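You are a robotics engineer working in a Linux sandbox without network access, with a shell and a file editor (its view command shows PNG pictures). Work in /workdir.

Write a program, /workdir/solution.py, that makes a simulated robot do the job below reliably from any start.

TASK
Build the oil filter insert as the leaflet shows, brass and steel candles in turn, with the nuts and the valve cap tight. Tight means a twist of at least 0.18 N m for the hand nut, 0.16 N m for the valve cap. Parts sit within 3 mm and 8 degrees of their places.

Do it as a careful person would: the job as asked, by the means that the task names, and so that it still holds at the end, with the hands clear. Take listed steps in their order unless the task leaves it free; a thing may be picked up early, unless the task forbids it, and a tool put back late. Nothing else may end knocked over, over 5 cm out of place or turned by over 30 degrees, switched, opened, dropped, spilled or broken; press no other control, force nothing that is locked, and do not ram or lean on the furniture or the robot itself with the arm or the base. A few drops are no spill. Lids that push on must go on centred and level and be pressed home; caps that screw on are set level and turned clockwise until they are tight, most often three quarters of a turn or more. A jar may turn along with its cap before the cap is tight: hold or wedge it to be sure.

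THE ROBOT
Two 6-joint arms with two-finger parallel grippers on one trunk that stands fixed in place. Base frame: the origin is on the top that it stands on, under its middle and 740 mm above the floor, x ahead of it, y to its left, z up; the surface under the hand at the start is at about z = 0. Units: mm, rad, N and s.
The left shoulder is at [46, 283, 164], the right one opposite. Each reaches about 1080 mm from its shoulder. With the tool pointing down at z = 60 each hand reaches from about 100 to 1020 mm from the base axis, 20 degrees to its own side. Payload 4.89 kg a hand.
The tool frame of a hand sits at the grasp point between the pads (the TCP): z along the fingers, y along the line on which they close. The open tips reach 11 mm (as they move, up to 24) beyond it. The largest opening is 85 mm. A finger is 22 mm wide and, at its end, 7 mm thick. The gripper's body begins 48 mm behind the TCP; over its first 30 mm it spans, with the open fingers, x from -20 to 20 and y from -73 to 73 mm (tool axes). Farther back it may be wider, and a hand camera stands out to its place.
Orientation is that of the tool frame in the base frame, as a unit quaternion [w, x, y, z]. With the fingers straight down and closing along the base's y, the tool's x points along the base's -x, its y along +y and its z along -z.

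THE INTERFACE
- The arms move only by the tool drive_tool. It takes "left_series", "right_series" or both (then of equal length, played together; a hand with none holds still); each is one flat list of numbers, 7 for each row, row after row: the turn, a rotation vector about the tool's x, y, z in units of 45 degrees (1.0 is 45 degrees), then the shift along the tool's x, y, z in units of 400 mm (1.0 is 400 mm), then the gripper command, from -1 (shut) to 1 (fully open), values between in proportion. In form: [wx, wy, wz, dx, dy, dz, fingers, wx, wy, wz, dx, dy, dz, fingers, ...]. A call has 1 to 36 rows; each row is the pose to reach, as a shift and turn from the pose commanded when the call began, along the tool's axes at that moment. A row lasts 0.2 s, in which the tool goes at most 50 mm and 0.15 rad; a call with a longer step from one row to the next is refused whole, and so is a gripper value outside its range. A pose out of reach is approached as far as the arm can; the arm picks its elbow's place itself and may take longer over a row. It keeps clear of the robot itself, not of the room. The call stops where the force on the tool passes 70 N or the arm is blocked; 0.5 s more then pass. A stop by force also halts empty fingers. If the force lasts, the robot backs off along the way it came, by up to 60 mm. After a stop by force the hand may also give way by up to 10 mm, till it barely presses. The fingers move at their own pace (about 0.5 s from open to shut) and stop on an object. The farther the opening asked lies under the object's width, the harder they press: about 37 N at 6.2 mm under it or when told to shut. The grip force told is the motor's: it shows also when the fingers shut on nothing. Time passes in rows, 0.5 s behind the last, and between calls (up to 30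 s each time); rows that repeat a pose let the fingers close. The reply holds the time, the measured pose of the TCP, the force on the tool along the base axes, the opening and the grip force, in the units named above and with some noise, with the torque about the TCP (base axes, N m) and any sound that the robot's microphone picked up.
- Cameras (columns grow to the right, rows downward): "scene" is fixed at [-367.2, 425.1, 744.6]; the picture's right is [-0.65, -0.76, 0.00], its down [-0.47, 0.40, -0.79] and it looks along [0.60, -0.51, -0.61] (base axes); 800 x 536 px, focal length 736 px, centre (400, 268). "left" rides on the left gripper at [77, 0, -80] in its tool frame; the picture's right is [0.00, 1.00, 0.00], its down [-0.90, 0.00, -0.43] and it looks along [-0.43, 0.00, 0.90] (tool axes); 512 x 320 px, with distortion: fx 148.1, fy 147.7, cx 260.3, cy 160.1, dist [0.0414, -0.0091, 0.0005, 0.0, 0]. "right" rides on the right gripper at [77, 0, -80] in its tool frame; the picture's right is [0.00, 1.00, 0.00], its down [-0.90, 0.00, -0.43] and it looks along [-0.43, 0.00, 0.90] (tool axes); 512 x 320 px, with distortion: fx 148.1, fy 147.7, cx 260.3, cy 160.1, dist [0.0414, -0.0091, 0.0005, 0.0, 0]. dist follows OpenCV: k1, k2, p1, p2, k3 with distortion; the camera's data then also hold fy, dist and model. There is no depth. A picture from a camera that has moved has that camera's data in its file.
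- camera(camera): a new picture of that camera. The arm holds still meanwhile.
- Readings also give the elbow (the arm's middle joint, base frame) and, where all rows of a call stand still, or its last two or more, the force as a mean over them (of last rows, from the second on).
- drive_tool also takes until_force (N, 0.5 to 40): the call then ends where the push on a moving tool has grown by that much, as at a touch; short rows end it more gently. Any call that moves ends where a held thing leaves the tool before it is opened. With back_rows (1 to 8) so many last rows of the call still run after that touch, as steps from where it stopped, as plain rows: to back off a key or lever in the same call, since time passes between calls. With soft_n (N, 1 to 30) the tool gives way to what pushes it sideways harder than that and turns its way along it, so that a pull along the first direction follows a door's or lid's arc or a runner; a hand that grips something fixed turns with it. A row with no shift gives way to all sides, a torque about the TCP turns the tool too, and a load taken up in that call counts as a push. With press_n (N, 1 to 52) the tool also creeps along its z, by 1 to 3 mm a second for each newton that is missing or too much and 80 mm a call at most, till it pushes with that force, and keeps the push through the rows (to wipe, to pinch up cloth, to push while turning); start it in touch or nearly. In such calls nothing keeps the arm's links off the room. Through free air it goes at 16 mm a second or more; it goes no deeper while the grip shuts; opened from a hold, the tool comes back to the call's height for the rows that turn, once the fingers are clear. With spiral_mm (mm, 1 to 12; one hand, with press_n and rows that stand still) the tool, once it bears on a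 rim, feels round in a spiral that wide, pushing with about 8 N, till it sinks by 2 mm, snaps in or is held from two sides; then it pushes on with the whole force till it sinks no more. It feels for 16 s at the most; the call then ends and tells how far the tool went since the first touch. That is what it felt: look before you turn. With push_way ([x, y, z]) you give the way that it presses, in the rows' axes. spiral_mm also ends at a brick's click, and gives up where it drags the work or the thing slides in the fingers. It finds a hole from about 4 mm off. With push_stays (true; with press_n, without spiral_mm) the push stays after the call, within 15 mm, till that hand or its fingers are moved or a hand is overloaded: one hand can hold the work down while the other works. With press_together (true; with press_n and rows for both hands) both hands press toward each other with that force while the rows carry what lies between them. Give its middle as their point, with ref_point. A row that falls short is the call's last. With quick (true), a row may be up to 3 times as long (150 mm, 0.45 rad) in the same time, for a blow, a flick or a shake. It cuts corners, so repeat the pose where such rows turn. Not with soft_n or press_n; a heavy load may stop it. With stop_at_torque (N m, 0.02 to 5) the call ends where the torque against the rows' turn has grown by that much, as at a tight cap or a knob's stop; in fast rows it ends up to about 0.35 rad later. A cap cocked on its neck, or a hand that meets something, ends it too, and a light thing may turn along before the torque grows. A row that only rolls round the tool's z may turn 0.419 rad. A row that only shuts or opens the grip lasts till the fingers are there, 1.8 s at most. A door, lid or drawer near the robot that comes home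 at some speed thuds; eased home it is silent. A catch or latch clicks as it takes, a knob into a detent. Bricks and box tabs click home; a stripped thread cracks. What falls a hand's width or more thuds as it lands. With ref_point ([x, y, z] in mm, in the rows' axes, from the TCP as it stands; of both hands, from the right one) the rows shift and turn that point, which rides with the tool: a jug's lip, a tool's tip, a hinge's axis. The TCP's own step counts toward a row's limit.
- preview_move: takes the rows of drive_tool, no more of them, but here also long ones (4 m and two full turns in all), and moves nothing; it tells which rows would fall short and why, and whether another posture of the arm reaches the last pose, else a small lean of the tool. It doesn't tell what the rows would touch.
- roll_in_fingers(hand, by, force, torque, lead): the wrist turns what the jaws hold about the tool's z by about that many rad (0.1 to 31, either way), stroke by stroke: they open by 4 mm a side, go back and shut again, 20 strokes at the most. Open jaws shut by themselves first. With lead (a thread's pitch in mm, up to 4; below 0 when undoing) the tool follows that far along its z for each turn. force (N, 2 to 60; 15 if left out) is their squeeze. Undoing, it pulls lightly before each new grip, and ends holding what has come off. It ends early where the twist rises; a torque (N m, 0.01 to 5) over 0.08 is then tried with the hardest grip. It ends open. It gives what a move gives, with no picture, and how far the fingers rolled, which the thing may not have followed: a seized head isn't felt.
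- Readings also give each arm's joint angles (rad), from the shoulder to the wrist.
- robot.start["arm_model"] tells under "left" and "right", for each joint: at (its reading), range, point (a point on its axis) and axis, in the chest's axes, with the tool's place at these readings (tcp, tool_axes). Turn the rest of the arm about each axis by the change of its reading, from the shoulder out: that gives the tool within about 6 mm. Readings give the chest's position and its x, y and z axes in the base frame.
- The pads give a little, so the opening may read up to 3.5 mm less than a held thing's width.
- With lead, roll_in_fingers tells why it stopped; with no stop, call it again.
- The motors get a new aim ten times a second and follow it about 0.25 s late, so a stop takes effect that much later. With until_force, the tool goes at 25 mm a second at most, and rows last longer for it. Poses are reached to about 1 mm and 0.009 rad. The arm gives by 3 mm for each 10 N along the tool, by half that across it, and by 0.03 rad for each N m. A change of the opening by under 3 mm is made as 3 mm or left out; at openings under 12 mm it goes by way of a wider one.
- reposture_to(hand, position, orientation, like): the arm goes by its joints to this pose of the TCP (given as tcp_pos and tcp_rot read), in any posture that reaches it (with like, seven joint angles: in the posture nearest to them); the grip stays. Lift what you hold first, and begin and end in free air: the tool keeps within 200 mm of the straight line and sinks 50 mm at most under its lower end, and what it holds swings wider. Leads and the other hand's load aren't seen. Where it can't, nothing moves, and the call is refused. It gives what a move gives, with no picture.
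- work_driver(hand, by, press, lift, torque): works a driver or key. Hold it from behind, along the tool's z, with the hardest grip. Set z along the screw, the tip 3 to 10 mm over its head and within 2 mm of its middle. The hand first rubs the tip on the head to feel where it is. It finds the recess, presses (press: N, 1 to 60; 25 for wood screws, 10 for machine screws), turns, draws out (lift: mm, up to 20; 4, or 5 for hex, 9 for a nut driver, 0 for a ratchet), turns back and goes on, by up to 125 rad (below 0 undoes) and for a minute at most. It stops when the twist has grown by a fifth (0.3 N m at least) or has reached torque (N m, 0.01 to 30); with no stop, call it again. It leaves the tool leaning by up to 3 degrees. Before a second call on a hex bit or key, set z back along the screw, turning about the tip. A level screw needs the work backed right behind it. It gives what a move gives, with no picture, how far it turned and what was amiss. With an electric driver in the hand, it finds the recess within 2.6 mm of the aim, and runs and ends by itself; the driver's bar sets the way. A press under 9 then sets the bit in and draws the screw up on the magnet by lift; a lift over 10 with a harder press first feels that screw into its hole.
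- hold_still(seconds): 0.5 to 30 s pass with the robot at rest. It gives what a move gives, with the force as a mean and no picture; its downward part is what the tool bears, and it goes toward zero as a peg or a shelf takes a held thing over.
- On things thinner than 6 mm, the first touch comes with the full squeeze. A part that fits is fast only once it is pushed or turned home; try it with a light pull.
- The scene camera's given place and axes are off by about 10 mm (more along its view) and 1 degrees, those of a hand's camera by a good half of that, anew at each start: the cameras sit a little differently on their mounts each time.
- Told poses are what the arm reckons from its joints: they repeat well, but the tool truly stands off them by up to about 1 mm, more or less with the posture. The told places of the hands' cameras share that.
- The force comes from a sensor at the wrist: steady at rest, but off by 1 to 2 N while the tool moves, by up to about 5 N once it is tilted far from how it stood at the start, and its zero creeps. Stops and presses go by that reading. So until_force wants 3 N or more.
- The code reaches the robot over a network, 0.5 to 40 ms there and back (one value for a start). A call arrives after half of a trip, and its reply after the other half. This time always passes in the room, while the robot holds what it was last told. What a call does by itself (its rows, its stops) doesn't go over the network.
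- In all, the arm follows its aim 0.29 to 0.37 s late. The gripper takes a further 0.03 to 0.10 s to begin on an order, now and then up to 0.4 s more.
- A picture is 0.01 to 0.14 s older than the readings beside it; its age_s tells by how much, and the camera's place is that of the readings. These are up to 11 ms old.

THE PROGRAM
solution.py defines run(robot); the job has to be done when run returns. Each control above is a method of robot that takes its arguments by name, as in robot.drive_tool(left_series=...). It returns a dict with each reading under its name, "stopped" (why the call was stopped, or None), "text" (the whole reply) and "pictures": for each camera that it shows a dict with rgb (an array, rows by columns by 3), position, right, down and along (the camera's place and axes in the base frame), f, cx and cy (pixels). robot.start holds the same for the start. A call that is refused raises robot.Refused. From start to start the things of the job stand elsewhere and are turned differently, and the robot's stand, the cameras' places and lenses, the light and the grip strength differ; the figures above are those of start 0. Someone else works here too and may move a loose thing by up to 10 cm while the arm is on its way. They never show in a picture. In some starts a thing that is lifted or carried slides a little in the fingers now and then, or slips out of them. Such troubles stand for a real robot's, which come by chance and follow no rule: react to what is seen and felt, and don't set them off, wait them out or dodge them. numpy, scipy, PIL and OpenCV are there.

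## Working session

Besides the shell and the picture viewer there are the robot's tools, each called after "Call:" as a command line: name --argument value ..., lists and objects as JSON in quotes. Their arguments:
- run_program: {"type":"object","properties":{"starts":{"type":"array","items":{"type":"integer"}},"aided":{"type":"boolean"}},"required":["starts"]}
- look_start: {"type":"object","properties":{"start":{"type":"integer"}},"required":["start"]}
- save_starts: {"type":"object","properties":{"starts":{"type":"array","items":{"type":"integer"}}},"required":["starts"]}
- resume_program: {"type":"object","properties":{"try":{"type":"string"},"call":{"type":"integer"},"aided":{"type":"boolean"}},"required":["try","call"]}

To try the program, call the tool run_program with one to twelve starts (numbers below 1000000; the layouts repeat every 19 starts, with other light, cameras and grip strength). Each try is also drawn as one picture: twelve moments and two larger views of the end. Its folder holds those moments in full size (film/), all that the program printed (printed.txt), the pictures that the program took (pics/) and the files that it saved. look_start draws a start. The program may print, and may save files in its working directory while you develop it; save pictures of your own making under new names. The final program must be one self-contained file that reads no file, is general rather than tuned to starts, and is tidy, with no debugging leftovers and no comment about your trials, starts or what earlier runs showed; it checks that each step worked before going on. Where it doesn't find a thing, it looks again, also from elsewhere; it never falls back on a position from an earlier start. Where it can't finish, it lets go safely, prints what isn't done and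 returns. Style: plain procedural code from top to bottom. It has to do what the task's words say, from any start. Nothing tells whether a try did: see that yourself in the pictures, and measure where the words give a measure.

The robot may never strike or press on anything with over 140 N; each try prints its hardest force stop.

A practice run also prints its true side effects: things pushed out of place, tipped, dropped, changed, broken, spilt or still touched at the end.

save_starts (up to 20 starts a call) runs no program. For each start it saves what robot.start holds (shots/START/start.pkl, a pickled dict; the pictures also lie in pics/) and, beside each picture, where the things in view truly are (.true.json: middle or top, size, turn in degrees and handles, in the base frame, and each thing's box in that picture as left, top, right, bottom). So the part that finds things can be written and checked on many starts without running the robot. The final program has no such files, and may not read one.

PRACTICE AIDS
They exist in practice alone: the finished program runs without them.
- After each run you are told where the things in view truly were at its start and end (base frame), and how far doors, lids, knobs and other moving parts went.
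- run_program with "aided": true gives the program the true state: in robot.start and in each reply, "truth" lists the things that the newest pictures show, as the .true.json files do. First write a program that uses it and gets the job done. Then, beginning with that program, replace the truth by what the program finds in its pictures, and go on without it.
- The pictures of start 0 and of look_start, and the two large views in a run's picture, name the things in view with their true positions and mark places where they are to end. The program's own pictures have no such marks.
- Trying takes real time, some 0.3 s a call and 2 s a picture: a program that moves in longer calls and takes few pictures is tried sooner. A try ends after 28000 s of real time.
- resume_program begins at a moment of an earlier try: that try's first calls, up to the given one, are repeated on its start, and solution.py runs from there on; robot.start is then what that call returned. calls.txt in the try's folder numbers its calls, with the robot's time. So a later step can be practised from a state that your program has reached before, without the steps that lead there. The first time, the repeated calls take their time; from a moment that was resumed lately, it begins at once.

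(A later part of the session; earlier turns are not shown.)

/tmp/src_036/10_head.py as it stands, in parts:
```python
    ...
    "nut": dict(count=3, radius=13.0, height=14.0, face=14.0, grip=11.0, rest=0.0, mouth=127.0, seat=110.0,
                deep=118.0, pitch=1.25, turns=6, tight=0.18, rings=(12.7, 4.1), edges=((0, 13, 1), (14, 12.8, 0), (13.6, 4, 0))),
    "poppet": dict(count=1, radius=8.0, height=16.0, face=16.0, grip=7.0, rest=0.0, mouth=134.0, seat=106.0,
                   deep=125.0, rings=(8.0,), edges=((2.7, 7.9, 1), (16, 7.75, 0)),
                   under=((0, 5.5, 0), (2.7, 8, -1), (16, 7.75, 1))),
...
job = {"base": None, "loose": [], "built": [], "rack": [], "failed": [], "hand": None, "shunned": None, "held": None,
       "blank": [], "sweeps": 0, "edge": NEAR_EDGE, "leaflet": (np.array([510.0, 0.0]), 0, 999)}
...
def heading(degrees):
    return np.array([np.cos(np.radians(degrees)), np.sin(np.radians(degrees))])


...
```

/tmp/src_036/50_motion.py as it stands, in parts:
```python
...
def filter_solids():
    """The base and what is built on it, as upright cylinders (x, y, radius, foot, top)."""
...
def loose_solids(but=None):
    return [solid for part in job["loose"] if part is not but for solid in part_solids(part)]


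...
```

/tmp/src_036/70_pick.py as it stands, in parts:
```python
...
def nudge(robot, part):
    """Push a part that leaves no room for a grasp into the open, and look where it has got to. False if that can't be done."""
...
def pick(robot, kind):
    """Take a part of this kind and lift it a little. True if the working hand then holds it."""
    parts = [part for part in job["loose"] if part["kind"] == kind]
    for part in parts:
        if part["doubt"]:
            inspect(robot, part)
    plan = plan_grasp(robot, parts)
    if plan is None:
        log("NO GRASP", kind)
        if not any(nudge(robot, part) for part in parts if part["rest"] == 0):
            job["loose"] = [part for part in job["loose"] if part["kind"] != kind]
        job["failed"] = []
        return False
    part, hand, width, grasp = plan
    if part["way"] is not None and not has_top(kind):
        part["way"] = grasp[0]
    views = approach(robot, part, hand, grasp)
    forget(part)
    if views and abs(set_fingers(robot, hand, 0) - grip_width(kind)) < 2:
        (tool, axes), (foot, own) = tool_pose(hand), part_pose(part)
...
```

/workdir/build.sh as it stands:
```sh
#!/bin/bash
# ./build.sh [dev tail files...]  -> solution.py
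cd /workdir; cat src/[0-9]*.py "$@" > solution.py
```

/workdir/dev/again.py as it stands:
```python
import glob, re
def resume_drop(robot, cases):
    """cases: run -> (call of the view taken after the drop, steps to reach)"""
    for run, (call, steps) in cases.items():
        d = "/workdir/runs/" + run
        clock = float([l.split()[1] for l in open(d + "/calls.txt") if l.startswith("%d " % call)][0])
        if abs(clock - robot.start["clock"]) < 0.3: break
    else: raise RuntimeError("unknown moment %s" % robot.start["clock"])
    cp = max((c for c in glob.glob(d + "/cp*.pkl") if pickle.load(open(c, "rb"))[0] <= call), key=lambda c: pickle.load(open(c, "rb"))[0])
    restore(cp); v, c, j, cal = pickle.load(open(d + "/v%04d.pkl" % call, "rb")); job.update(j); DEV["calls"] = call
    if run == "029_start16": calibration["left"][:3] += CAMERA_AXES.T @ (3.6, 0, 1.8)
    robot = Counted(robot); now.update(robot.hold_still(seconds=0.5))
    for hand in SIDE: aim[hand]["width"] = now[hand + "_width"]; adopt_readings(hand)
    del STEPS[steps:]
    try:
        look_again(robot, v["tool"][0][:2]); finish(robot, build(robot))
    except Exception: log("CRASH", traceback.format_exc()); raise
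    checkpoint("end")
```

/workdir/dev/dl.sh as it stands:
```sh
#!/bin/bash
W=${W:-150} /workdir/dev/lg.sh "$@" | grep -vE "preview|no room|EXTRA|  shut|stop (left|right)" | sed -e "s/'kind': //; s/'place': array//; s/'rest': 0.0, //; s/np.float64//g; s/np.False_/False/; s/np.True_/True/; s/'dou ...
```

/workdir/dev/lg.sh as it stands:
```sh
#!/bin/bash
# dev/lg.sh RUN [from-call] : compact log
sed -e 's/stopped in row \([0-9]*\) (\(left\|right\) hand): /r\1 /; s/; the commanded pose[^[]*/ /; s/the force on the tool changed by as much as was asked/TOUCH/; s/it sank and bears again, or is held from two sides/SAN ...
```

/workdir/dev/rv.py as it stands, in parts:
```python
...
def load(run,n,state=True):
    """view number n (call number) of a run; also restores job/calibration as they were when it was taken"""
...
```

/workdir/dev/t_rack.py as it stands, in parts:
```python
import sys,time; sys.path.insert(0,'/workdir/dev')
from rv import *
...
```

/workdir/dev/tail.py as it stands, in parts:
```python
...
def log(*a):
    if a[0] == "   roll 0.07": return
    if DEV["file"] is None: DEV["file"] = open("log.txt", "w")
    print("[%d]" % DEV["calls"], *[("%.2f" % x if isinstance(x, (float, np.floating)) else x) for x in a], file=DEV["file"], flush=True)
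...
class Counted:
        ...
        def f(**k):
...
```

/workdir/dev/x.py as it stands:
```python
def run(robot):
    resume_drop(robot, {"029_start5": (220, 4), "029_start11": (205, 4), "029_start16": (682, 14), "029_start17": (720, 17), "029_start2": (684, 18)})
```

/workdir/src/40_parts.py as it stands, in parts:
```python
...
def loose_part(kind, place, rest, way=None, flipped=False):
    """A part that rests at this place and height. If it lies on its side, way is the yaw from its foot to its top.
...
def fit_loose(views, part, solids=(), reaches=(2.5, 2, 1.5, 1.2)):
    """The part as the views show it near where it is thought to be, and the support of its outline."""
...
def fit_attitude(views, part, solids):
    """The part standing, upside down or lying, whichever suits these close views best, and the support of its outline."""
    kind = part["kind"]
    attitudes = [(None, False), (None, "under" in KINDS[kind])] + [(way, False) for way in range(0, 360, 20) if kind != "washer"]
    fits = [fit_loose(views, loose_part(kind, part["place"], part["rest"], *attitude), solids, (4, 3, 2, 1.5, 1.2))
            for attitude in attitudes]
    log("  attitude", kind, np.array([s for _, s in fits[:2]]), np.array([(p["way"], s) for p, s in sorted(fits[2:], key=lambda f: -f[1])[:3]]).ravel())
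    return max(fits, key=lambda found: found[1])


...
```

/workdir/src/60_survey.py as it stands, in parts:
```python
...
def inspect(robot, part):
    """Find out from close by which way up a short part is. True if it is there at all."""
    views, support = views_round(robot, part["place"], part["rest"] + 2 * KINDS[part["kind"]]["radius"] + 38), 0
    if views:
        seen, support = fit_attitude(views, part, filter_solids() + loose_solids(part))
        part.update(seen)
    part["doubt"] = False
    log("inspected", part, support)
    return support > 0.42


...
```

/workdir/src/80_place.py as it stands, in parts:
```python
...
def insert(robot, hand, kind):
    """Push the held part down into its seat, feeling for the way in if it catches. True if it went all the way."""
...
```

```bash
cd /workdir && python3 - <<'E'
p='src/10_head.py'; s=open(p).read()
s=s.replace('''                deep=118.0, pitch=1.25, turns=6, tight=0.18, rings=(12.7, 4.1), edges=((0, 13, 1), (14, 12.8, 0), (13.6, 4, 0))),
''','''                deep=118.0, pitch=1.25, turns=6, tight=0.18, rings=(12.7, 4.1),
                edges=((3.2, 13, 1), (14, 12.8, 0), (13.6, 4, 0)), under=((0, 4, 0), (0, 9.5, 0), (3.5, 12.9, 0), (14, 13, 1))),
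''')
open(p,'w').write(s)
p='src/40_parts.py'; s=open(p).read()
s=s.replace('''    fits = [fit_loose(views, loose_part(kind, part["place"], part["rest"], *attitude), solids, (4, 3, 2, 1.5, 1.2))
            for attitude in attitudes]
    log("  attitude", kind, np.array([s for _, s in fits[:2]]), np.array([(p["way"], s) for p, s in sorted(fits[2:], key=lambda f: -f[1])[:3]]).ravel())
''','''    places = [part["place"]] + [part["place"] + 8 * heading(degrees) for degrees in range(0, 360, 60)]
    fits = [fit_loose(views, loose_part(kind, place, part["rest"], *attitude), solids, (4, 3, 2, 1.5, 1.2))
            for attitude, place in product(attitudes, places)]
    log("  attitude", kind, np.array([s for _, s in fits[:14]]).reshape(2, 7).max(1), np.array([(p["way"], s) for p, s in sorted(fits[14:], key=lambda f: -f[1])[:3]]).ravel())
''')
open(p,'w').write(s)
p='src/70_pick.py'; s=open(p).read()
s=s.replace('''        if not any(nudge(robot, part) for part in parts if part["rest"] == 0):
''','''        if not any(nudge(robot, part) for part in parts if part["rest"] == 0):
            job["blank"] += [part["place"] for part in parts]
''')
open(p,'w').write(s)
E
./build.sh dev/tail.py dev/again.py dev/x.py
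cat > /tmp/t.py <<'E'
import sys,time,re; sys.path.insert(0,'/workdir/dev')
from rv import *
cv2.setNumThreads(1)
out=[]
S.log=lambda *a:out.append(a)
for run in sorted(os.listdir('/workdir/runs')):
    if run<'028': continue
    L=open(f'/workdir/runs/{run}/log.txt').read().split('\n')
    ns=sorted(int(os.path.basename(p)[1:5]) for p in glob.glob(f'/workdir/runs/{run}/v*.pkl'))
    k=0
    for i,l in enumerate(L):
        m=re.match(r"\[(\d+)\] inspected \{'kind': '(\w+)', 'place': array\(\[ *([-\d.]+) *, *([-\d.]+) *\]\), 'rest': ([\d.]+), 'way': ([^,]*), 'flipped': (\w+).*\} ?(.*)",l)
        if not m: continue
        k+=1
        if k>5: break
        c=int(m[1]); vs=[load(run,n) for n in [n for n in ns if n<=c][-4:]]
        S.job.setdefault('blank',[])
        part=S.loose_part(m[2],np.array([float(m[3]),float(m[4])]),float(m[5]))
        sol=S.filter_solids()+[s for s in S.loose_solids() if np.hypot(*(np.array(s[:2])-part['place']))>16]
        t=time.time(); p,s=S.fit_attitude(vs,part,sol)
        print(run[:3],run[9:],c,m[2],'old',part['place'].round(),m[6].replace('np.float64','')[:6],m[7][0],m[8],'| new',p['place'].round(),None if p['way'] is None else round(p['way']),int(p['flipped']),'%.2f'%s,out[-1][2],'%.0fs'%(time.time()-t),flush=True)
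E
python3 /tmp/t.py
```

```text
028 1 102 poppet old [420. 240.] None F  | new [420. 240.] None 0 0.78 [0.78 0.36] 7s
028 1 423 cap old [369. 200.] None T  | new [369. 200.] None 1 0.71 [0.54 0.71] 8s
028 1 451 cap old [400. 220.] (20.42 F  | new [400. 220.] 20 0 0.78 [0.51 0.34] 8s
028 1 478 cap old [420. 240.] None F  | new [420. 240.] None 0 0.88 [0.88 0.52] 8s
028 1 575 spring old [261. 192.] (217.7 F  | new [261. 192.] 218 0 0.75 [0.31 0.31] 6s
028 3 108 poppet old [250. 245.] None F  | new [250. 245.] None 0 0.87 [0.87 0.37] 7s
028 3 146 poppet old [271. 235.] (38.45 F  | new [271. 235.] 38 0 0.69 [0.4  0.36] 7s
028 3 175 poppet old [420. 240.] None F  | new [420. 240.] None 0 0.78 [0.78 0.27] 7s
028 3 558 spring old [273. 369.] (174.7 F  | new [274. 369.] 177 0 0.60 [0.34 0.34] 6s
028 3 590 spring old [244.  59.] (205.0 F  | new [244.  59.] 205 0 0.69 [0.34 0.34] 6s
028 4 112 poppet old [407. 415.] None T  | new [407. 415.] None 1 0.68 [0.46 0.68] 7s
028 4 142 poppet old [461. 400.] (74.94 F  | new [461. 400.] 76 0 0.67 [0.37 0.31] 7s
028 4 170 poppet old [460. 400.] None F  | new [460. 400.] None 0 0.81 [0.81 0.35] 7s
028 4 268 cap old [244. -80.] None F  | new [244. -80.] None 0 0.89 [0.89 0.48] 9s
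028 4 304 cap old [244. -80.] None F  | new [244. -80.] None 0 0.75 [0.75 0.44] 9s
028 6 112 poppet old [392. 421.] None T  | new [392. 421.] None 1 0.62 [0.45 0.62] 7s
028 6 140 poppet old [460. 400.] (105.3 F  | new [460. 400.] 107 0 0.62 [0.38 0.37] 7s
028 6 168 poppet old [461. 401.] None F  | new [461. 401.] None 0 0.74 [0.74 0.31] 7s
028 6 223 cap old [540. 336.] None T  | new [540. 336.] None 1 0.81 [0.7  0.81] 9s
028 6 251 cap old [440. 300.] (61.95 F  | new [440. 300.] 62 0 0.79 [0.44 0.35] 9s
028 8 395 cap old [222. -40.] None F  | new [222. -40.] None 0 0.90 [0.9 0.5] 9s
028 8 492 spring old [541. 301.] None F  | new [541. 301.] None 0 0.81 [0.81 0.81] 6s
028 8 695 cap old [179.  80.] None F  | new [180.  80.] None 0 0.82 [0.82 0.51] 9s
028 8 732 cap old [161.  52.] None T  | new [161.  52.] None 1 0.69 [0.49 0.69] 9s
028 8 764 cap old [176. 139.] (66.08 F  | new [176. 139.] 66 0 0.74 [0.41 0.33] 9s
029 0 1056 cap old [166. -85.] None F  | new [167. -85.] None 0 0.83 [0.83 0.52] 8s
029 12 690 nut old [180.  39.] None F  | new [180.  39.] None 0 0.78 [0.78 0.37] 9s
029 12 904 cap old [300. 101.] None F  | new [300. 101.] None 0 0.80 [0.8  0.49] 8s
029 14 804 nut old [180.  40.] None F  | new [180.  40.] None 0 0.78 [0.78 0.35] 9s
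029 14 842 nut old [169.  26.] None F  | new [169.  26.] None 0 0.73 [0.73 0.37] 8s
029 14 1017 poppet old [180.  40.] None F  | new [180.  40.] None 0 0.79 [0.79 0.28] 7s
029 14 1055 poppet old [310.  38.] None T  | new [310.  38.] None 1 0.67 [0.4  0.67] 7s
029 14 1082 poppet old [297. 102.] (58.51 F  | new [297. 101.] 57 0 0.64 [0.38 0.34] 7s
029 17 760 nut old [180. -40.] None F  | new [180. -40.] None 0 0.66 [0.66 0.33] 8s
029 2 543 nut old [440. 300.] None F  | new [440. 300.] None 0 0.71 [0.71 0.39] 9s
029 2 583 nut old [475. 306.] None F  | new [475. 305.] None 1 0.69 [0.48 0.69] 9s
029 7 1707 poppet old [430. 261.] None T  | new [430. 261.] None 1 0.61 [0.36 0.61] 7s
029 7 1734 poppet old [440. 299.] (61.82 F  | new [440. 299.] 62 0 0.54 [0.35 0.28] 7s
029 7 1761 poppet old [440. 301.] None F  | new [440. 301.] None 0 0.64 [0.64 0.3 ] 7s
029 7 1836 cap old [343. 294.] None T  | new [343. 294.] None 1 0.80 [0.68 0.8 ] 8s
029 7 1863 cap old [440. 299.] (95.22 F  | new [440. 299.] 96 0 0.73 [0.53 0.34] 8s
029 9 555 nut old [245. 156.] None F  | new [245. 156.] None 0 0.85 [0.85 0.35] 9s
029 9 789 poppet old [224. 260.] (101.4 F  | new [224. 260.] 102 0 0.69 [0.51 0.34] 7s
029 9 820 poppet old [180. -59.] (109.4 F  | new [180. -59.] 109 0 0.65 [0.35 0.34] 7s
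029 9 851 poppet old [180. -60.] (111.2 F  | new [180. -60.] 108 0 0.66 [0.46 0.33] 7s
029 9 878 poppet old [180. -40.] None F  | new [180. -40.] None 0 0.72 [0.72 0.28] 7s
034 5 437 washer old [ 466. -168.] None F 0 | new [ 466. -168.] None 0 0.44 [0.44 0.44] 1s
034 5 449 washer old [465.   6.] None F 0.21 | new [467.  -1.] None 0 0.37 [0.37 0.37] 1s
034 5 465 washer old [309. 551.] None F 0.14 | new [307. 560.] None 0 0.22 [0.22 0.22] 1s
034 5 520 washer old [ 501. -148.] None F 0.23 | new [ 501. -148.] None 0 0.22 [0.22 0.22] 1s
034 5 544 washer old [ 514. -161.] None F 0.24 | new [ 512. -161.] None 0 0.26 [0.26 0.26] 1s
037 16 708 washer old [ 429. -163.] None F 0.14 | new [ 444. -165.] None 0 0.18 [0.18 0.18] 1s
037 16 720 washer old [196. -67.] None F 0.23 | new [207. -63.] None 0 0.41 [0.41 0.41] 1s
037 16 732 washer old [ 460. -119.] None F 0.22 | new [ 454. -119.] None 0 0.24 [0.24 0.24] 1s
037 16 824 washer old [446.  17.] None F 0.23 | new [442.  11.] None 0 0.28 [0.28 0.28] 1s
037 16 837 washer old [ 481. -172.] None F 0.29 | new [ 481. -172.] None 0 0.28 [0.28 0.28] 1s
038 17 745 nut old [239.  -1.] (99.21 F 0.27 | new [246.  -1.] 99 0 0.64 [0.25 0.23] 9s
038 17 774 nut old [180. -40.] None F 0.63 | new [180. -40.] None 0 0.59 [0.59 0.31] 9s
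038 17 878 nut old [-72. 217.] None F 0.22 | new [-67. 211.] None 0 0.27 [0.27 0.18] 8s
038 17 893 nut old [ 512. -712.] (213.8 F 0.57 | new [ 509. -722.] 60 0 0.53 [0.4  0.21] 8s
038 17 950 nut old [ 512. -714.] (26.06 F 0.47 | new [ 517. -722.] 207 0 0.60 [0.38 0.21] 8s
```

```bash
cd /workdir && sed -i 's/return support > 0.42/return support > 0.48/' src/60_survey.py && dev/dl.sh 029_start2 553 584 | cut -c1-120; ls runs/029_start2/v055*; cat > dev/x.py <<'E'
def run(robot):
    resume_drop(robot, {"029_start17": (720, 17), "029_start2": (557, 15)})
E
./build.sh dev/tail.py dev/again.py dev/x.py
```

```text
[555] INJECT nut 1 [440.4 299.5 150.5] [('spacer tu', [350.0, 49.0, 61.0], 180)]
[559] DROPPED
[571] found nut [474.95 305.38] 0.00 None 0.79
[571] stock: missing {}
[583] attitude nut [0.58 0.58] [229.02 0.3 339.62 0.26 -1.97 0.25]
[583] inspected {'nut', ([474.85, 305.54]), 'way': None, 'flipped': False, }
[584] grasp nut [474.85 305.54] None left [2.58 0. 0. ] 38.00 score 14.10 refused 0
runs/029_start2/v0559.pkl
```

Call:
resume_program --try "029_start17" --call 720

```text
start 17: the program ran to its end; ended at 1555 s after 216 calls; force stops 0; side effects: none; picture: runs/039_start17/film.png
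truly, at the start (base frame, mm): filter base middle [313.0, -125.0, 63.0], turned -91.0 degrees; magnet core middle [432.0, -303.0, 35.0], turned 34.0 degrees; brass filter candle middle [153.0, -78.0, 50.0], turned -70.0 degrees; steel filter candle middle [186.0, -260.0, 50.0], turned -116.0 degrees; brass filter candle middle [298.0, 5.0, 50.0], turned -59.0 degrees; steel filter candle middle [264.0, -272.0, 50.0], turned -71.0 degrees; brass filter candle middle [404.0, -9.0, 50.0], turned -90.0 degrees; steel filter candle middle [317.0, -278.0, 50.0], turned -63.0 degrees; spacer tube middle [381.0, 111.0, 39.0], turned -107.0 degrees; thick washer middle [443.0, -84.0, 16.0], turned -88.0 degrees; spacer tube middle [433.0, 144.0, 39.0], turned -112.0 degrees; thick washer middle [445.0, -139.0, 16.0], turned -88.0 degrees; spacer tube middle [490.0, 160.0, 39.0], turned -114.0 degrees; thick washer middle [447.0, -194.0, 16.0], turned -88.0 degrees; filter top plate middle [350.0, -484.0, 17.0], turned 173.0 degrees; valve poppet middle [251.0, 82.0, 8.0], turned -41.0 degrees
truly, at the end (base frame, mm): filter base middle [313.0, -125.0, 63.0], turned -91.0 degrees; brass filter candle middle [322.0, -180.0, 59.0], turned 148.0 degrees; steel filter candle middle [355.0, -161.0, 59.0], turned -79.0 degrees; brass filter candle middle [357.0, -90.0, 59.0], turned -9.0 degrees; steel filter candle middle [325.0, -70.0, 59.0], turned -107.0 degrees; brass filter candle middle [261.0, -104.0, 59.0], turned -30.0 degrees; steel filter candle middle [260.0, -142.0, 59.0], turned -105.0 degrees; filter top plate middle [314.0, -125.0, 117.0], turned 149.0 degrees; valve poppet middle [251.0, 82.0, 8.0], turned -41.0 degrees; valve spring middle [482.0, 246.0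, 10.0], turned -102.0 degrees; hand nut middle [287.0, -75.0, 117.0], turned 40.0 degrees; hand nut middle [369.0, -126.0, 117.0], turned 165.0 degrees; hand nut middle [284.0, -172.0, 117.0], turned -118.0 degrees; valve cap middle [489.0, 32.0, 12.0], turned 111.0 degrees
The filter insert is built; its nuts and cap are tight.
```

```bash
cd /workdir && dev/dl.sh 039_start17 | grep -v "roll " | cut -c1-150 | head -60; cat > dev/x.py <<'E'
def run(robot):
    resume_drop(robot, {"029_start2": (559, 15)})
E
./build.sh dev/tail.py dev/again.py dev/x.py
```

```text
[733] rack 0.40 [ 441.63 -131.78] [ -5.86 167.9 ]
[733] faint nut [246.57 5.84] 0.00 333.08 0.19
[733] faint nut [249.63 4.28] 0.00 153.17 0.19
[745] attitude nut [0.25 0.23] [98.23 0.59 98.35 0.59 98.68 0.58]
[745] inspected {'nut', ([246.06, -1.1 ]), 'way': (98.23), 'flipped': False, } 
[745] stock: missing {}
[745] == checkpoint cp15.pkl clock 1173.90 real 37
[749] grasp nut [139.2 231.57] None right [151.38 -15. 0. ] 38.00 score 10.39 refused 1
[751] seen [0.37 0.89] None 0.74
[753] seen [-0.67 -0.13] None 0.78
[755] shut 25.60 39.60 [ 8.03 -0. 26.63]
[759] set down {'nut', ([ 440., -320.]), 'way': None, 'flipped': False, } [ 439.67 -319.15 27.8 11
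[774] attitude nut [0.7 0.32] [154.38 0.32 154.33 0.31 321.32 0.29]
[774] inspected {'nut', ([ 440.86, -320.25]), 'way': None, 'flipped': False, } 0.70
[775] grasp nut [ 440.86 -320.25] None right [-125.07 0. 0. ] 38.00 score 14.10 refused 0
[777] seen [0.22 0.15] None 0.76
[779] seen [ 0.05 -0.35] None 0.62
[781] shut 25.60 40.40 [-0.22 -0. 26.4 ]
[783] place nut 120 84 gap 12.30
[786] held nut [-0.25 -0.06 -0.32 -0. 0.24 0. ] 0.78 other [ 0.23 -0.1 8.87 -0.12 -0.13 0. ] 0.45
[786] filter [-0.41 0.49 0.18] 0.51
[787] off [ 284.98 -172.66 131.53]
[788] first [ 284.44 -172.4 118.42] [-0.3, 0.5, 0.6]
[818] tighten [0. 0. 0.28 0.4 ] 39.90
[822] seated nut [ 284.85 -172.39 110. ] 0.64
[822] filter [ 0.3 0.25 -0.49] 0.75
[822] == checkpoint cp16.pkl clock 1347.70 real 315
[823] grasp nut [246.06 -1.1 ] 98.23 right [98.23 55. 0. ] 38.00 score 7.87 refused 0
[825] seen [-1.72 0.35] 97.32 0.80
[827] seen [2.35 0.27] 101.60 0.76
[829] shut 25.90 39.50 [ 5.73 0. 28.79]
[833] set down {'nut', ([180., -40.]), 'way': None, 'flipped': False, } [175.29 -29.18 26.88 -67.0
[848] attitude nut [0.64 0.33] [ 28.09 0.31 352.73 0.3 -4.62 0.29]
[848] inspected {'nut', ([180.53, -39.69]), 'way': None, 'flipped': False, } 0.64
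[851] grasp nut [180.53 -39.69] None left [-59.06 0. 0. ] 38.00 score 13.47 refused 0
[853] seen [0.09 0.03] None 0.82
[855] seen [ 0.63 -0.32] None 0.69
[857] shut 25.20 40.20 [ 0.56 -0. 26.4 ]
[859] place nut 240 102 gap 14.40
[861] held nut [-0.15 0.24 0. 0. 0.13 0. ] 0.57 other [-0.15 0.24 0. 0. 0.13 0. ] 0
[861] filter [-0.58 -1.16 0.31] 0.71
[862] off [ 369.13 -126.36 130.7 ]
[863] first [ 369.02 -125.79 117.9 ] [-2.3, 5.5, 3.5]
[893] tighten [0. 0. 0.33 0.34] 40.30
[897] seated nut [ 369.26 -126.22 110. ] 0.74
[897] filter [ 0.08 0.26 -0.09] 0.83
[900] filter [ 0.93 0.25 -0.07] 0.81
[907] tighten [0. 0. 0.1 0.12 0.27 0.42 0.45] 40.10
[913] filter [-0.93 0.16 -0. ] 0.64
[920] tighten [0. 0. 0.14 0.05 0.23 0.4 0.45] 39.50
[926] filter [ 0.11 -0.08 0.06] 0.81
[932] tighten [0. 0. 0.11 0.13 0.28 0.43] 40.40
[936] == checkpoint cpend.pkl clock 1554.90 real 721
```

Call:
resume_program --try "029_start2" --call 559

```text
start 2: the program ran to its end; ended at 950 s after 14 calls; force stops 0; side effects: none; picture: runs/040_start2/film.png
truly, at the start (base frame, mm): filter base middle [300.0, 75.0, 63.0], turned 3.0 degrees; magnet core middle [262.0, -112.0, 35.0], turned -62.0 degrees; brass filter candle middle [168.0, 73.0, 50.0], turned -104.0 degrees; steel filter candle middle [191.0, 28.0, 50.0], turned -96.0 degrees; brass filter candle middle [302.0, 234.0, 50.0], turned -123.0 degrees; steel filter candle middle [302.0, -61.0, 50.0], turned -56.0 degrees; brass filter candle middle [399.0, 216.0, 50.0], turned -66.0 degrees; steel filter candle middle [405.0, -89.0, 50.0], turned -112.0 degrees; spacer tube middle [330.0, 339.0, 39.0], turned -114.0 degrees; thick washer middle [454.0, 109.0, 16.0], turned -97.0 degrees; spacer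 tube middle [389.0, 368.0, 39.0], turned -59.0 degrees; thick washer middle [447.0, 54.0, 16.0], turned -97.0 degrees; spacer tube middle [378.0, 262.0, 39.0], turned -95.0 degrees; thick washer middle [440.0, 0.0, 16.0], turned -97.0 degrees; filter top plate middle [191.0, -253.0, 17.0], turned -134.0 degrees; valve poppet middle [83.0, 108.0, 8.0], turned -20.0 degrees
truly, at the end (base frame, mm): filter base middle [300.0, 75.0, 63.0], turned 3.0 degrees; steel filter candle middle [333.0, 120.0, 59.0], turned -40.0 degrees; brass filter candle middle [262.0, 115.0, 59.0], turned -127.0 degrees; steel filter candle middle [321.0, 23.0, 60.0], turned -157.0 degrees; brass filter candle middle [283.0, 21.0, 59.0], turned 102.0 degrees; thick washer middle [349.0, 49.0, 108.0], turned -64.0 degrees; spacer tube middle [296.0, 131.0, 61.0], turned -61.0 degrees; thick washer middle [297.0, 130.0, 108.0], turned -94.0 degrees; filter top plate middle [299.0, 75.0, 117.0], turned -117.0 degrees; valve poppet middle [83.0, 108.0, 8.0], turned -20.0 degrees; valve spring middle [246.0, 309.0, 10.0], turned 120.0 degrees; hand nut middle [297.0, 131.0, 117.0], turned -114.0 degrees; hand nut middle [253.0, 44.0, 117.0], turned -64.0 degrees; hand nut middle [474.0, 306.0, 7.0], turned 55.0 degrees; valve cap middle [555.0, 460.0, 12.0], turned 125.0 degrees
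The filter insert is built; its nuts and cap are tight.
```

```bash
cd /workdir && sed -i 's/(559, 15)/(559, 17)/' dev/x.py && ./build.sh dev/tail.py dev/again.py dev/x.py
```

```text
(no output)
```

Call:
resume_program --try "029_start2" --call 559

```text
start 2: the program ran to its end; ended at 1223 s after 161 calls; force stops 0; side effects: none; picture: runs/041_start2/film.png
truly, at the start (base frame, mm): filter base middle [300.0, 75.0, 63.0], turned 3.0 degrees; magnet core middle [262.0, -112.0, 35.0], turned -62.0 degrees; brass filter candle middle [168.0, 73.0, 50.0], turned -104.0 degrees; steel filter candle middle [191.0, 28.0, 50.0], turned -96.0 degrees; brass filter candle middle [302.0, 234.0, 50.0], turned -123.0 degrees; steel filter candle middle [302.0, -61.0, 50.0], turned -56.0 degrees; brass filter candle middle [399.0, 216.0, 50.0], turned -66.0 degrees; steel filter candle middle [405.0, -89.0, 50.0], turned -112.0 degrees; spacer tube middle [330.0, 339.0, 39.0], turned -114.0 degrees; thick washer middle [454.0, 109.0, 16.0], turned -97.0 degrees; spacer tube middle [389.0, 368.0, 39.0], turned -59.0 degrees; thick washer middle [447.0, 54.0, 16.0], turned -97.0 degrees; spacer tube middle [378.0, 262.0, 39.0], turned -95.0 degrees; thick washer middle [440.0, 0.0, 16.0], turned -97.0 degrees; filter top plate middle [191.0, -253.0, 17.0], turned -134.0 degrees; valve poppet middle [83.0, 108.0, 8.0], turned -20.0 degrees
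truly, at the end (base frame, mm): filter base middle [300.0, 75.0, 63.0], turned 3.0 degrees; brass filter candle middle [355.0, 87.0, 59.0], turned -174.0 degrees; steel filter candle middle [333.0, 120.0, 59.0], turned -40.0 degrees; brass filter candle middle [262.0, 115.0, 59.0], turned -127.0 degrees; steel filter candle middle [321.0, 23.0, 59.0], turned -157.0 degrees; brass filter candle middle [283.0, 21.0, 59.0], turned 102.0 degrees; steel filter candle middle [244.0, 82.0, 59.0], turned -150.0 degrees; thick washer middle [349.0, 49.0, 108.0], turned -64.0 degrees; thick washer middle [297.0, 130.0, 108.0], turned -95.0 degrees; filter top plate middle [300.0, 75.0, 117.0], turned -117.0 degrees; valve poppet middle [83.0, 108.0, 8.0], turned -20.0 degrees; valve spring middle [246.0, 309.0, 10.0], turned 120.0 degrees; hand nut middle [297.0, 131.0, 117.0], turned -115.0 degrees; hand nut middle [253.0, 44.0, 117.0], turned -65.0 degrees; hand nut middle [350.0, 49.0, 117.0], turned -26.0 degrees; valve cap middle [555.0, 460.0, 12.0], turned 125.0 degrees
The filter insert is built; its nuts and cap are tight.
```

```bash
cd /workdir && dev/dl.sh 041_start2 | grep -v "roll " | cut -c1-150 | head -40; sed -i 's/(559, 17)/(684, 18)/' dev/x.py && ./build.sh dev/tail.py dev/again.py dev/x.py
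```

```text
[572] rack 0.71 [455.13 64.72] [ 0. 168.]
[572] found nut [474.94 305.18] 0.00 None 0.74
[572] stock: missing {}
[572] == checkpoint cp16.pkl clock 940.20 real 14
[584] attitude nut [0.45 0.69] [ 44.64 0.35 42.09 0.34 320.5 0.34]
[584] inspected {'nut', ([474.91, 305.57]), 'way': None, 'flipped': True, } 0.69
[585] grasp nut [474.91 305.57] None left [-157.42 55. 0. ] 38.00 score 8.31 refused 0
[587] seen [-0.47 -0.45] None 0.58
[589] seen [0.19 0.05] None 0.67
[591] shut 26.00 27.10 [-0.11 -0. 18.25]
[596] set down {'nut', ([440., 300.]), 'way': (-88.02), 'flipped': False, } [439
[611] attitude nut [0.29 0.25] [272.2 0.51 89.68 0.51 271.25 0.51]
[611] inspected {'nut', ([441.84, 299.82]), 'way': (272.19), 'flipped': False, }
[612] grasp nut [441.84 299.82] 272.20 left [-87.8 55. 0. ] 38.00 score 7.88 refused 0
[615] seen [0.91 0.3 ] 275.11 0.42
[617] seen [-0.81 -0.67] 272.50 0.69
[619] shut 25.60 26.30 [ 6.19 -0. 28.18]
[623] set down {'nut', ([440., 300.]), 'way': None, 'flipped': False, } [439.66 310.99 26.67 -88.0
[638] attitude nut [0.74 0.37] [207.73 0.29 156.4 0.27 11.48 0.27]
[638] inspected {'nut', ([440.57, 299.38]), 'way': None, 'flipped': False, } 0.74
[639] grasp nut [440.57 299.38] None left [1.87 0. 0. ] 38.00 score 14.10 refused 0
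[641] seen [-0.14 -0.14] None 0.83
[643] seen [0.22 0.23] None 0.80
[645] shut 25.60 26.40 [ 0.2 0. 27. ]
[647] place nut 240 114 gap 13.10
[649] held nut [-0.24 0.35 -0.24 0.01 0.23 0. ] 0.59 other [-0.24 0.35 -0.24 0.01 0.23 0. ] 0
[649] filter [-0.07 -0.44 -0.46] 0.62
[650] off [348.99 48.16 130.75]
[651] first [349.75 48.85 118.15] [0.8, 4.1, 6.5]
[681] tighten [0. 0. 0.32 0.28] 26.90
[685] seated nut [349.4 48.17 110. ] 0.47
[685] filter [ 0.11 -0.27 0.5 ] 0.78
[688] filter [-0.02 0.58 -0.09] 0.83
[694] tighten [0. 0. 0.11 0.17 0.33 0.31] 27.50
[700] filter [-0.1 -0.18 -0.56] 0.75
[705] tighten [0. 0. 0.19 0.33 0.34] 26.80
[711] filter [-0.08 -0.01 0.33] 0.76
[716] tighten [0. 0. 0.2 0.36 0.3 ] 26.70
[720] == checkpoint cpend.pkl clock 1222.50 real 504
```

Call:
resume_program --try "029_start2" --call 684

```text
start 2: the program ran to its end; ended at 1516 s after 218 calls; force stops 0; side effects: none; picture: runs/042_start2/film.png
truly, at the start (base frame, mm): filter base middle [300.0, 75.0, 63.0], turned 3.0 degrees; magnet core middle [262.0, -112.0, 35.0], turned -62.0 degrees; brass filter candle middle [168.0, 73.0, 50.0], turned -104.0 degrees; steel filter candle middle [191.0, 28.0, 50.0], turned -96.0 degrees; brass filter candle middle [302.0, 234.0, 50.0], turned -123.0 degrees; steel filter candle middle [302.0, -61.0, 50.0], turned -56.0 degrees; brass filter candle middle [399.0, 216.0, 50.0], turned -66.0 degrees; steel filter candle middle [405.0, -89.0, 50.0], turned -112.0 degrees; spacer tube middle [330.0, 339.0, 39.0], turned -114.0 degrees; thick washer middle [454.0, 109.0, 16.0], turned -97.0 degrees; spacer tube middle [389.0, 368.0, 39.0], turned -59.0 degrees; thick washer middle [447.0, 54.0, 16.0], turned -97.0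 degrees; spacer tube middle [378.0, 262.0, 39.0], turned -95.0 degrees; thick washer middle [440.0, 0.0, 16.0], turned -97.0 degrees; filter top plate middle [191.0, -253.0, 17.0], turned -134.0 degrees; valve poppet middle [83.0, 108.0, 8.0], turned -20.0 degrees
truly, at the end (base frame, mm): filter base middle [300.0, 75.0, 63.0], turned 3.0 degrees; brass filter candle middle [355.0, 88.0, 59.0], turned -174.0 degrees; steel filter candle middle [333.0, 120.0, 59.0], turned -40.0 degrees; brass filter candle middle [262.0, 115.0, 59.0], turned -127.0 degrees; steel filter candle middle [321.0, 23.0, 59.0], turned -157.0 degrees; brass filter candle middle [283.0, 21.0, 59.0], turned 102.0 degrees; steel filter candle middle [244.0, 82.0, 59.0], turned -150.0 degrees; thick washer middle [297.0, 130.0, 108.0], turned -95.0 degrees; filter top plate middle [300.0, 75.0, 117.0], turned -117.0 degrees; valve poppet middle [299.0, 74.0, 114.0], turned 143.0 degrees; valve spring middle [246.0, 309.0, 10.0], turned 120.0 degrees; hand nut middle [297.0, 131.0, 117.0], turned -115.0 degrees; hand nut middle [253.0, 44.0, 117.0], turned -65.0 degrees; hand nut middle [350.0, 49.0, 117.0], turned 150.0 degrees; valve cap middle [555.0, 460.0, 12.0], turned 125.0 degrees
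The filter insert is built; its nuts and cap are tight.
```

```bash
cd /workdir && dev/dl.sh 042_start2 | grep -v "roll " | cut -c1-150 | head -70
```

```text
[697] rack 0.05 [236.62 273.31] [ 29.17 165.45]
[697] faint poppet [270.01 137.28] 0.00 224.91 0.17
[709] attitude poppet [0.68 0.73] [295.12 0.67 288.54 0.67 283.97 0.62]
[709] inspected {'poppet', ([270.02, 135.54]), 'way': None, 'flipped': True, } 0.73
[709] stock: missing {}
[709] == checkpoint cp17.pkl clock 1153.90 real 468
[709] NO GRASP poppet
[753] rack 0.72 [446. 52.] [ 23.38 166.37]
[753] found poppet [-42.91 215.55] 0.00 None 0.59
[753] stock: missing {}
[765] attitude poppet [0.1 0.09] [201. 0.2 200.34 0.19 -0.8 0.17]
[765] inspected {'poppet', ([-52.97, 223.63]), 'way': (201.00), 'flipped': False, 
[767] grasp poppet [-52.97 223.63] 201.00 left [-159. 55. 0.] 28.00 score 7.46 refused 0
[770] seen [-2.01 5.07] 187.14 0.41
[772] seen [-0.95 1.73] 183.89 0.37
[774] PICK FAILED True 0.00
[789] rack 0.00 [-34.93 61.43] [ 93.94 139.28]
[789] found poppet [-36.34 225.74] 0.00 None 0.60
[789] stock: missing {}
[801] attitude poppet [0.45 0.44] [ 21.47 0.58 126.14 0.56 126.78 0.56]
[801] inspected {'poppet', ([-35.49, 224.32]), 'way': (21.46), 'flipped': False, 
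[801] NO GRASP poppet
[802] NUDGE left [ -55.12 246.75 30.02 -170.07 25. 0. ] [ -11.94 136.93 30.02 -170.07 25. 0. ] 4.87
[819] rack 0.07 [242.7 313.51] [ 0. 168.]
[819] found poppet [ 1.62 139.71] 0.00 None 0.70
[819] stock: missing {}
[831] attitude poppet [0.53 0.48] [ 98.74 0.6 100.68 0.59 101.71 0.58]
[831] inspected {'poppet', ([ -0.69, 139.68]), 'way': (98.74), 'flipped': False, 
[832] grasp poppet [ -0.69 139.68] 98.74 left [-81.26 0. 0. ] 28.00 score 14.03 refused 0
[834] seen [-0.56 0.52] 98.16 0.67
[836] seen [ 0.71 -0.61] 96.59 0.70
[838] shut 15.60 26.80 [-7.82 0. 17.91]
[843] set down {'poppet', ([400., 220.]), 'way': (79.23), 'flipped': False, } [ 3
[858] attitude poppet [0.33 0.31] [77.11 0.71 79.08 0.71 79.97 0.71]
[858] inspected {'poppet', ([400.22, 219.48]), 'way': (77.11), 'flipped': False, 
[859] grasp poppet [400.22 219.48] 77.11 left [77.11 55. 0. ] 28.00 score 9.11 refused 0
[861] seen [-0.59 0.29] 80.42 0.69
[863] seen [ 0.33 -0.15] 77.19 0.79
[865] shut 15.60 26.10 [ 1.64 -0. 31.71]
[869] set down {'poppet', ([420., 240.]), 'way': None, 'flipped': False, } [413.42 255.56 26.88 -6
[884] attitude poppet [0.75 0.32] [217.22 0.44 34.89 0.44 34.91 0.43]
[884] inspected {'poppet', ([420.33, 239.87]), 'way': None, 'flipped': False, } 0.75
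[885] grasp poppet [420.33 239.87] None left [-7.28 0. 0. ] 28.00 score 14.10 refused 0
[887] seen [ 0.31 -0.34] None 0.76
[889] seen [-0.09 0.32] None 0.76
[891] shut 16.00 26.70 [-0.4 -0. 32.9]
[893] place poppet None -7 gap 23.00
[895] held poppet [ 0.15 0.1 0.51 -0. 0.09 0. ] 0.77 other [ 0.15 0.1 0.51 -0. 0.09 0. ] 0
[895] filter [ 0.16 0.3 -0.02] 0.90
[896] off [299.3 74.28 138.09]
[897] first [299.7 73.88 125.49] [-1.0, 0.9, 5.1]
[901] filter [-0.23 -0.16 0.05] 0.89
[902] == checkpoint cpend.pkl clock 1516.30 real 805
```

```bash
cd /workdir && ./build.sh dev/tail.py && python3 -c "import solution" && rm -rf /tmp/src_043 && cp -r src /tmp/src_043 && df -h /workdir | tail -1
```

```text
/dev/vda        252G  7.0G   75G   9% /
```

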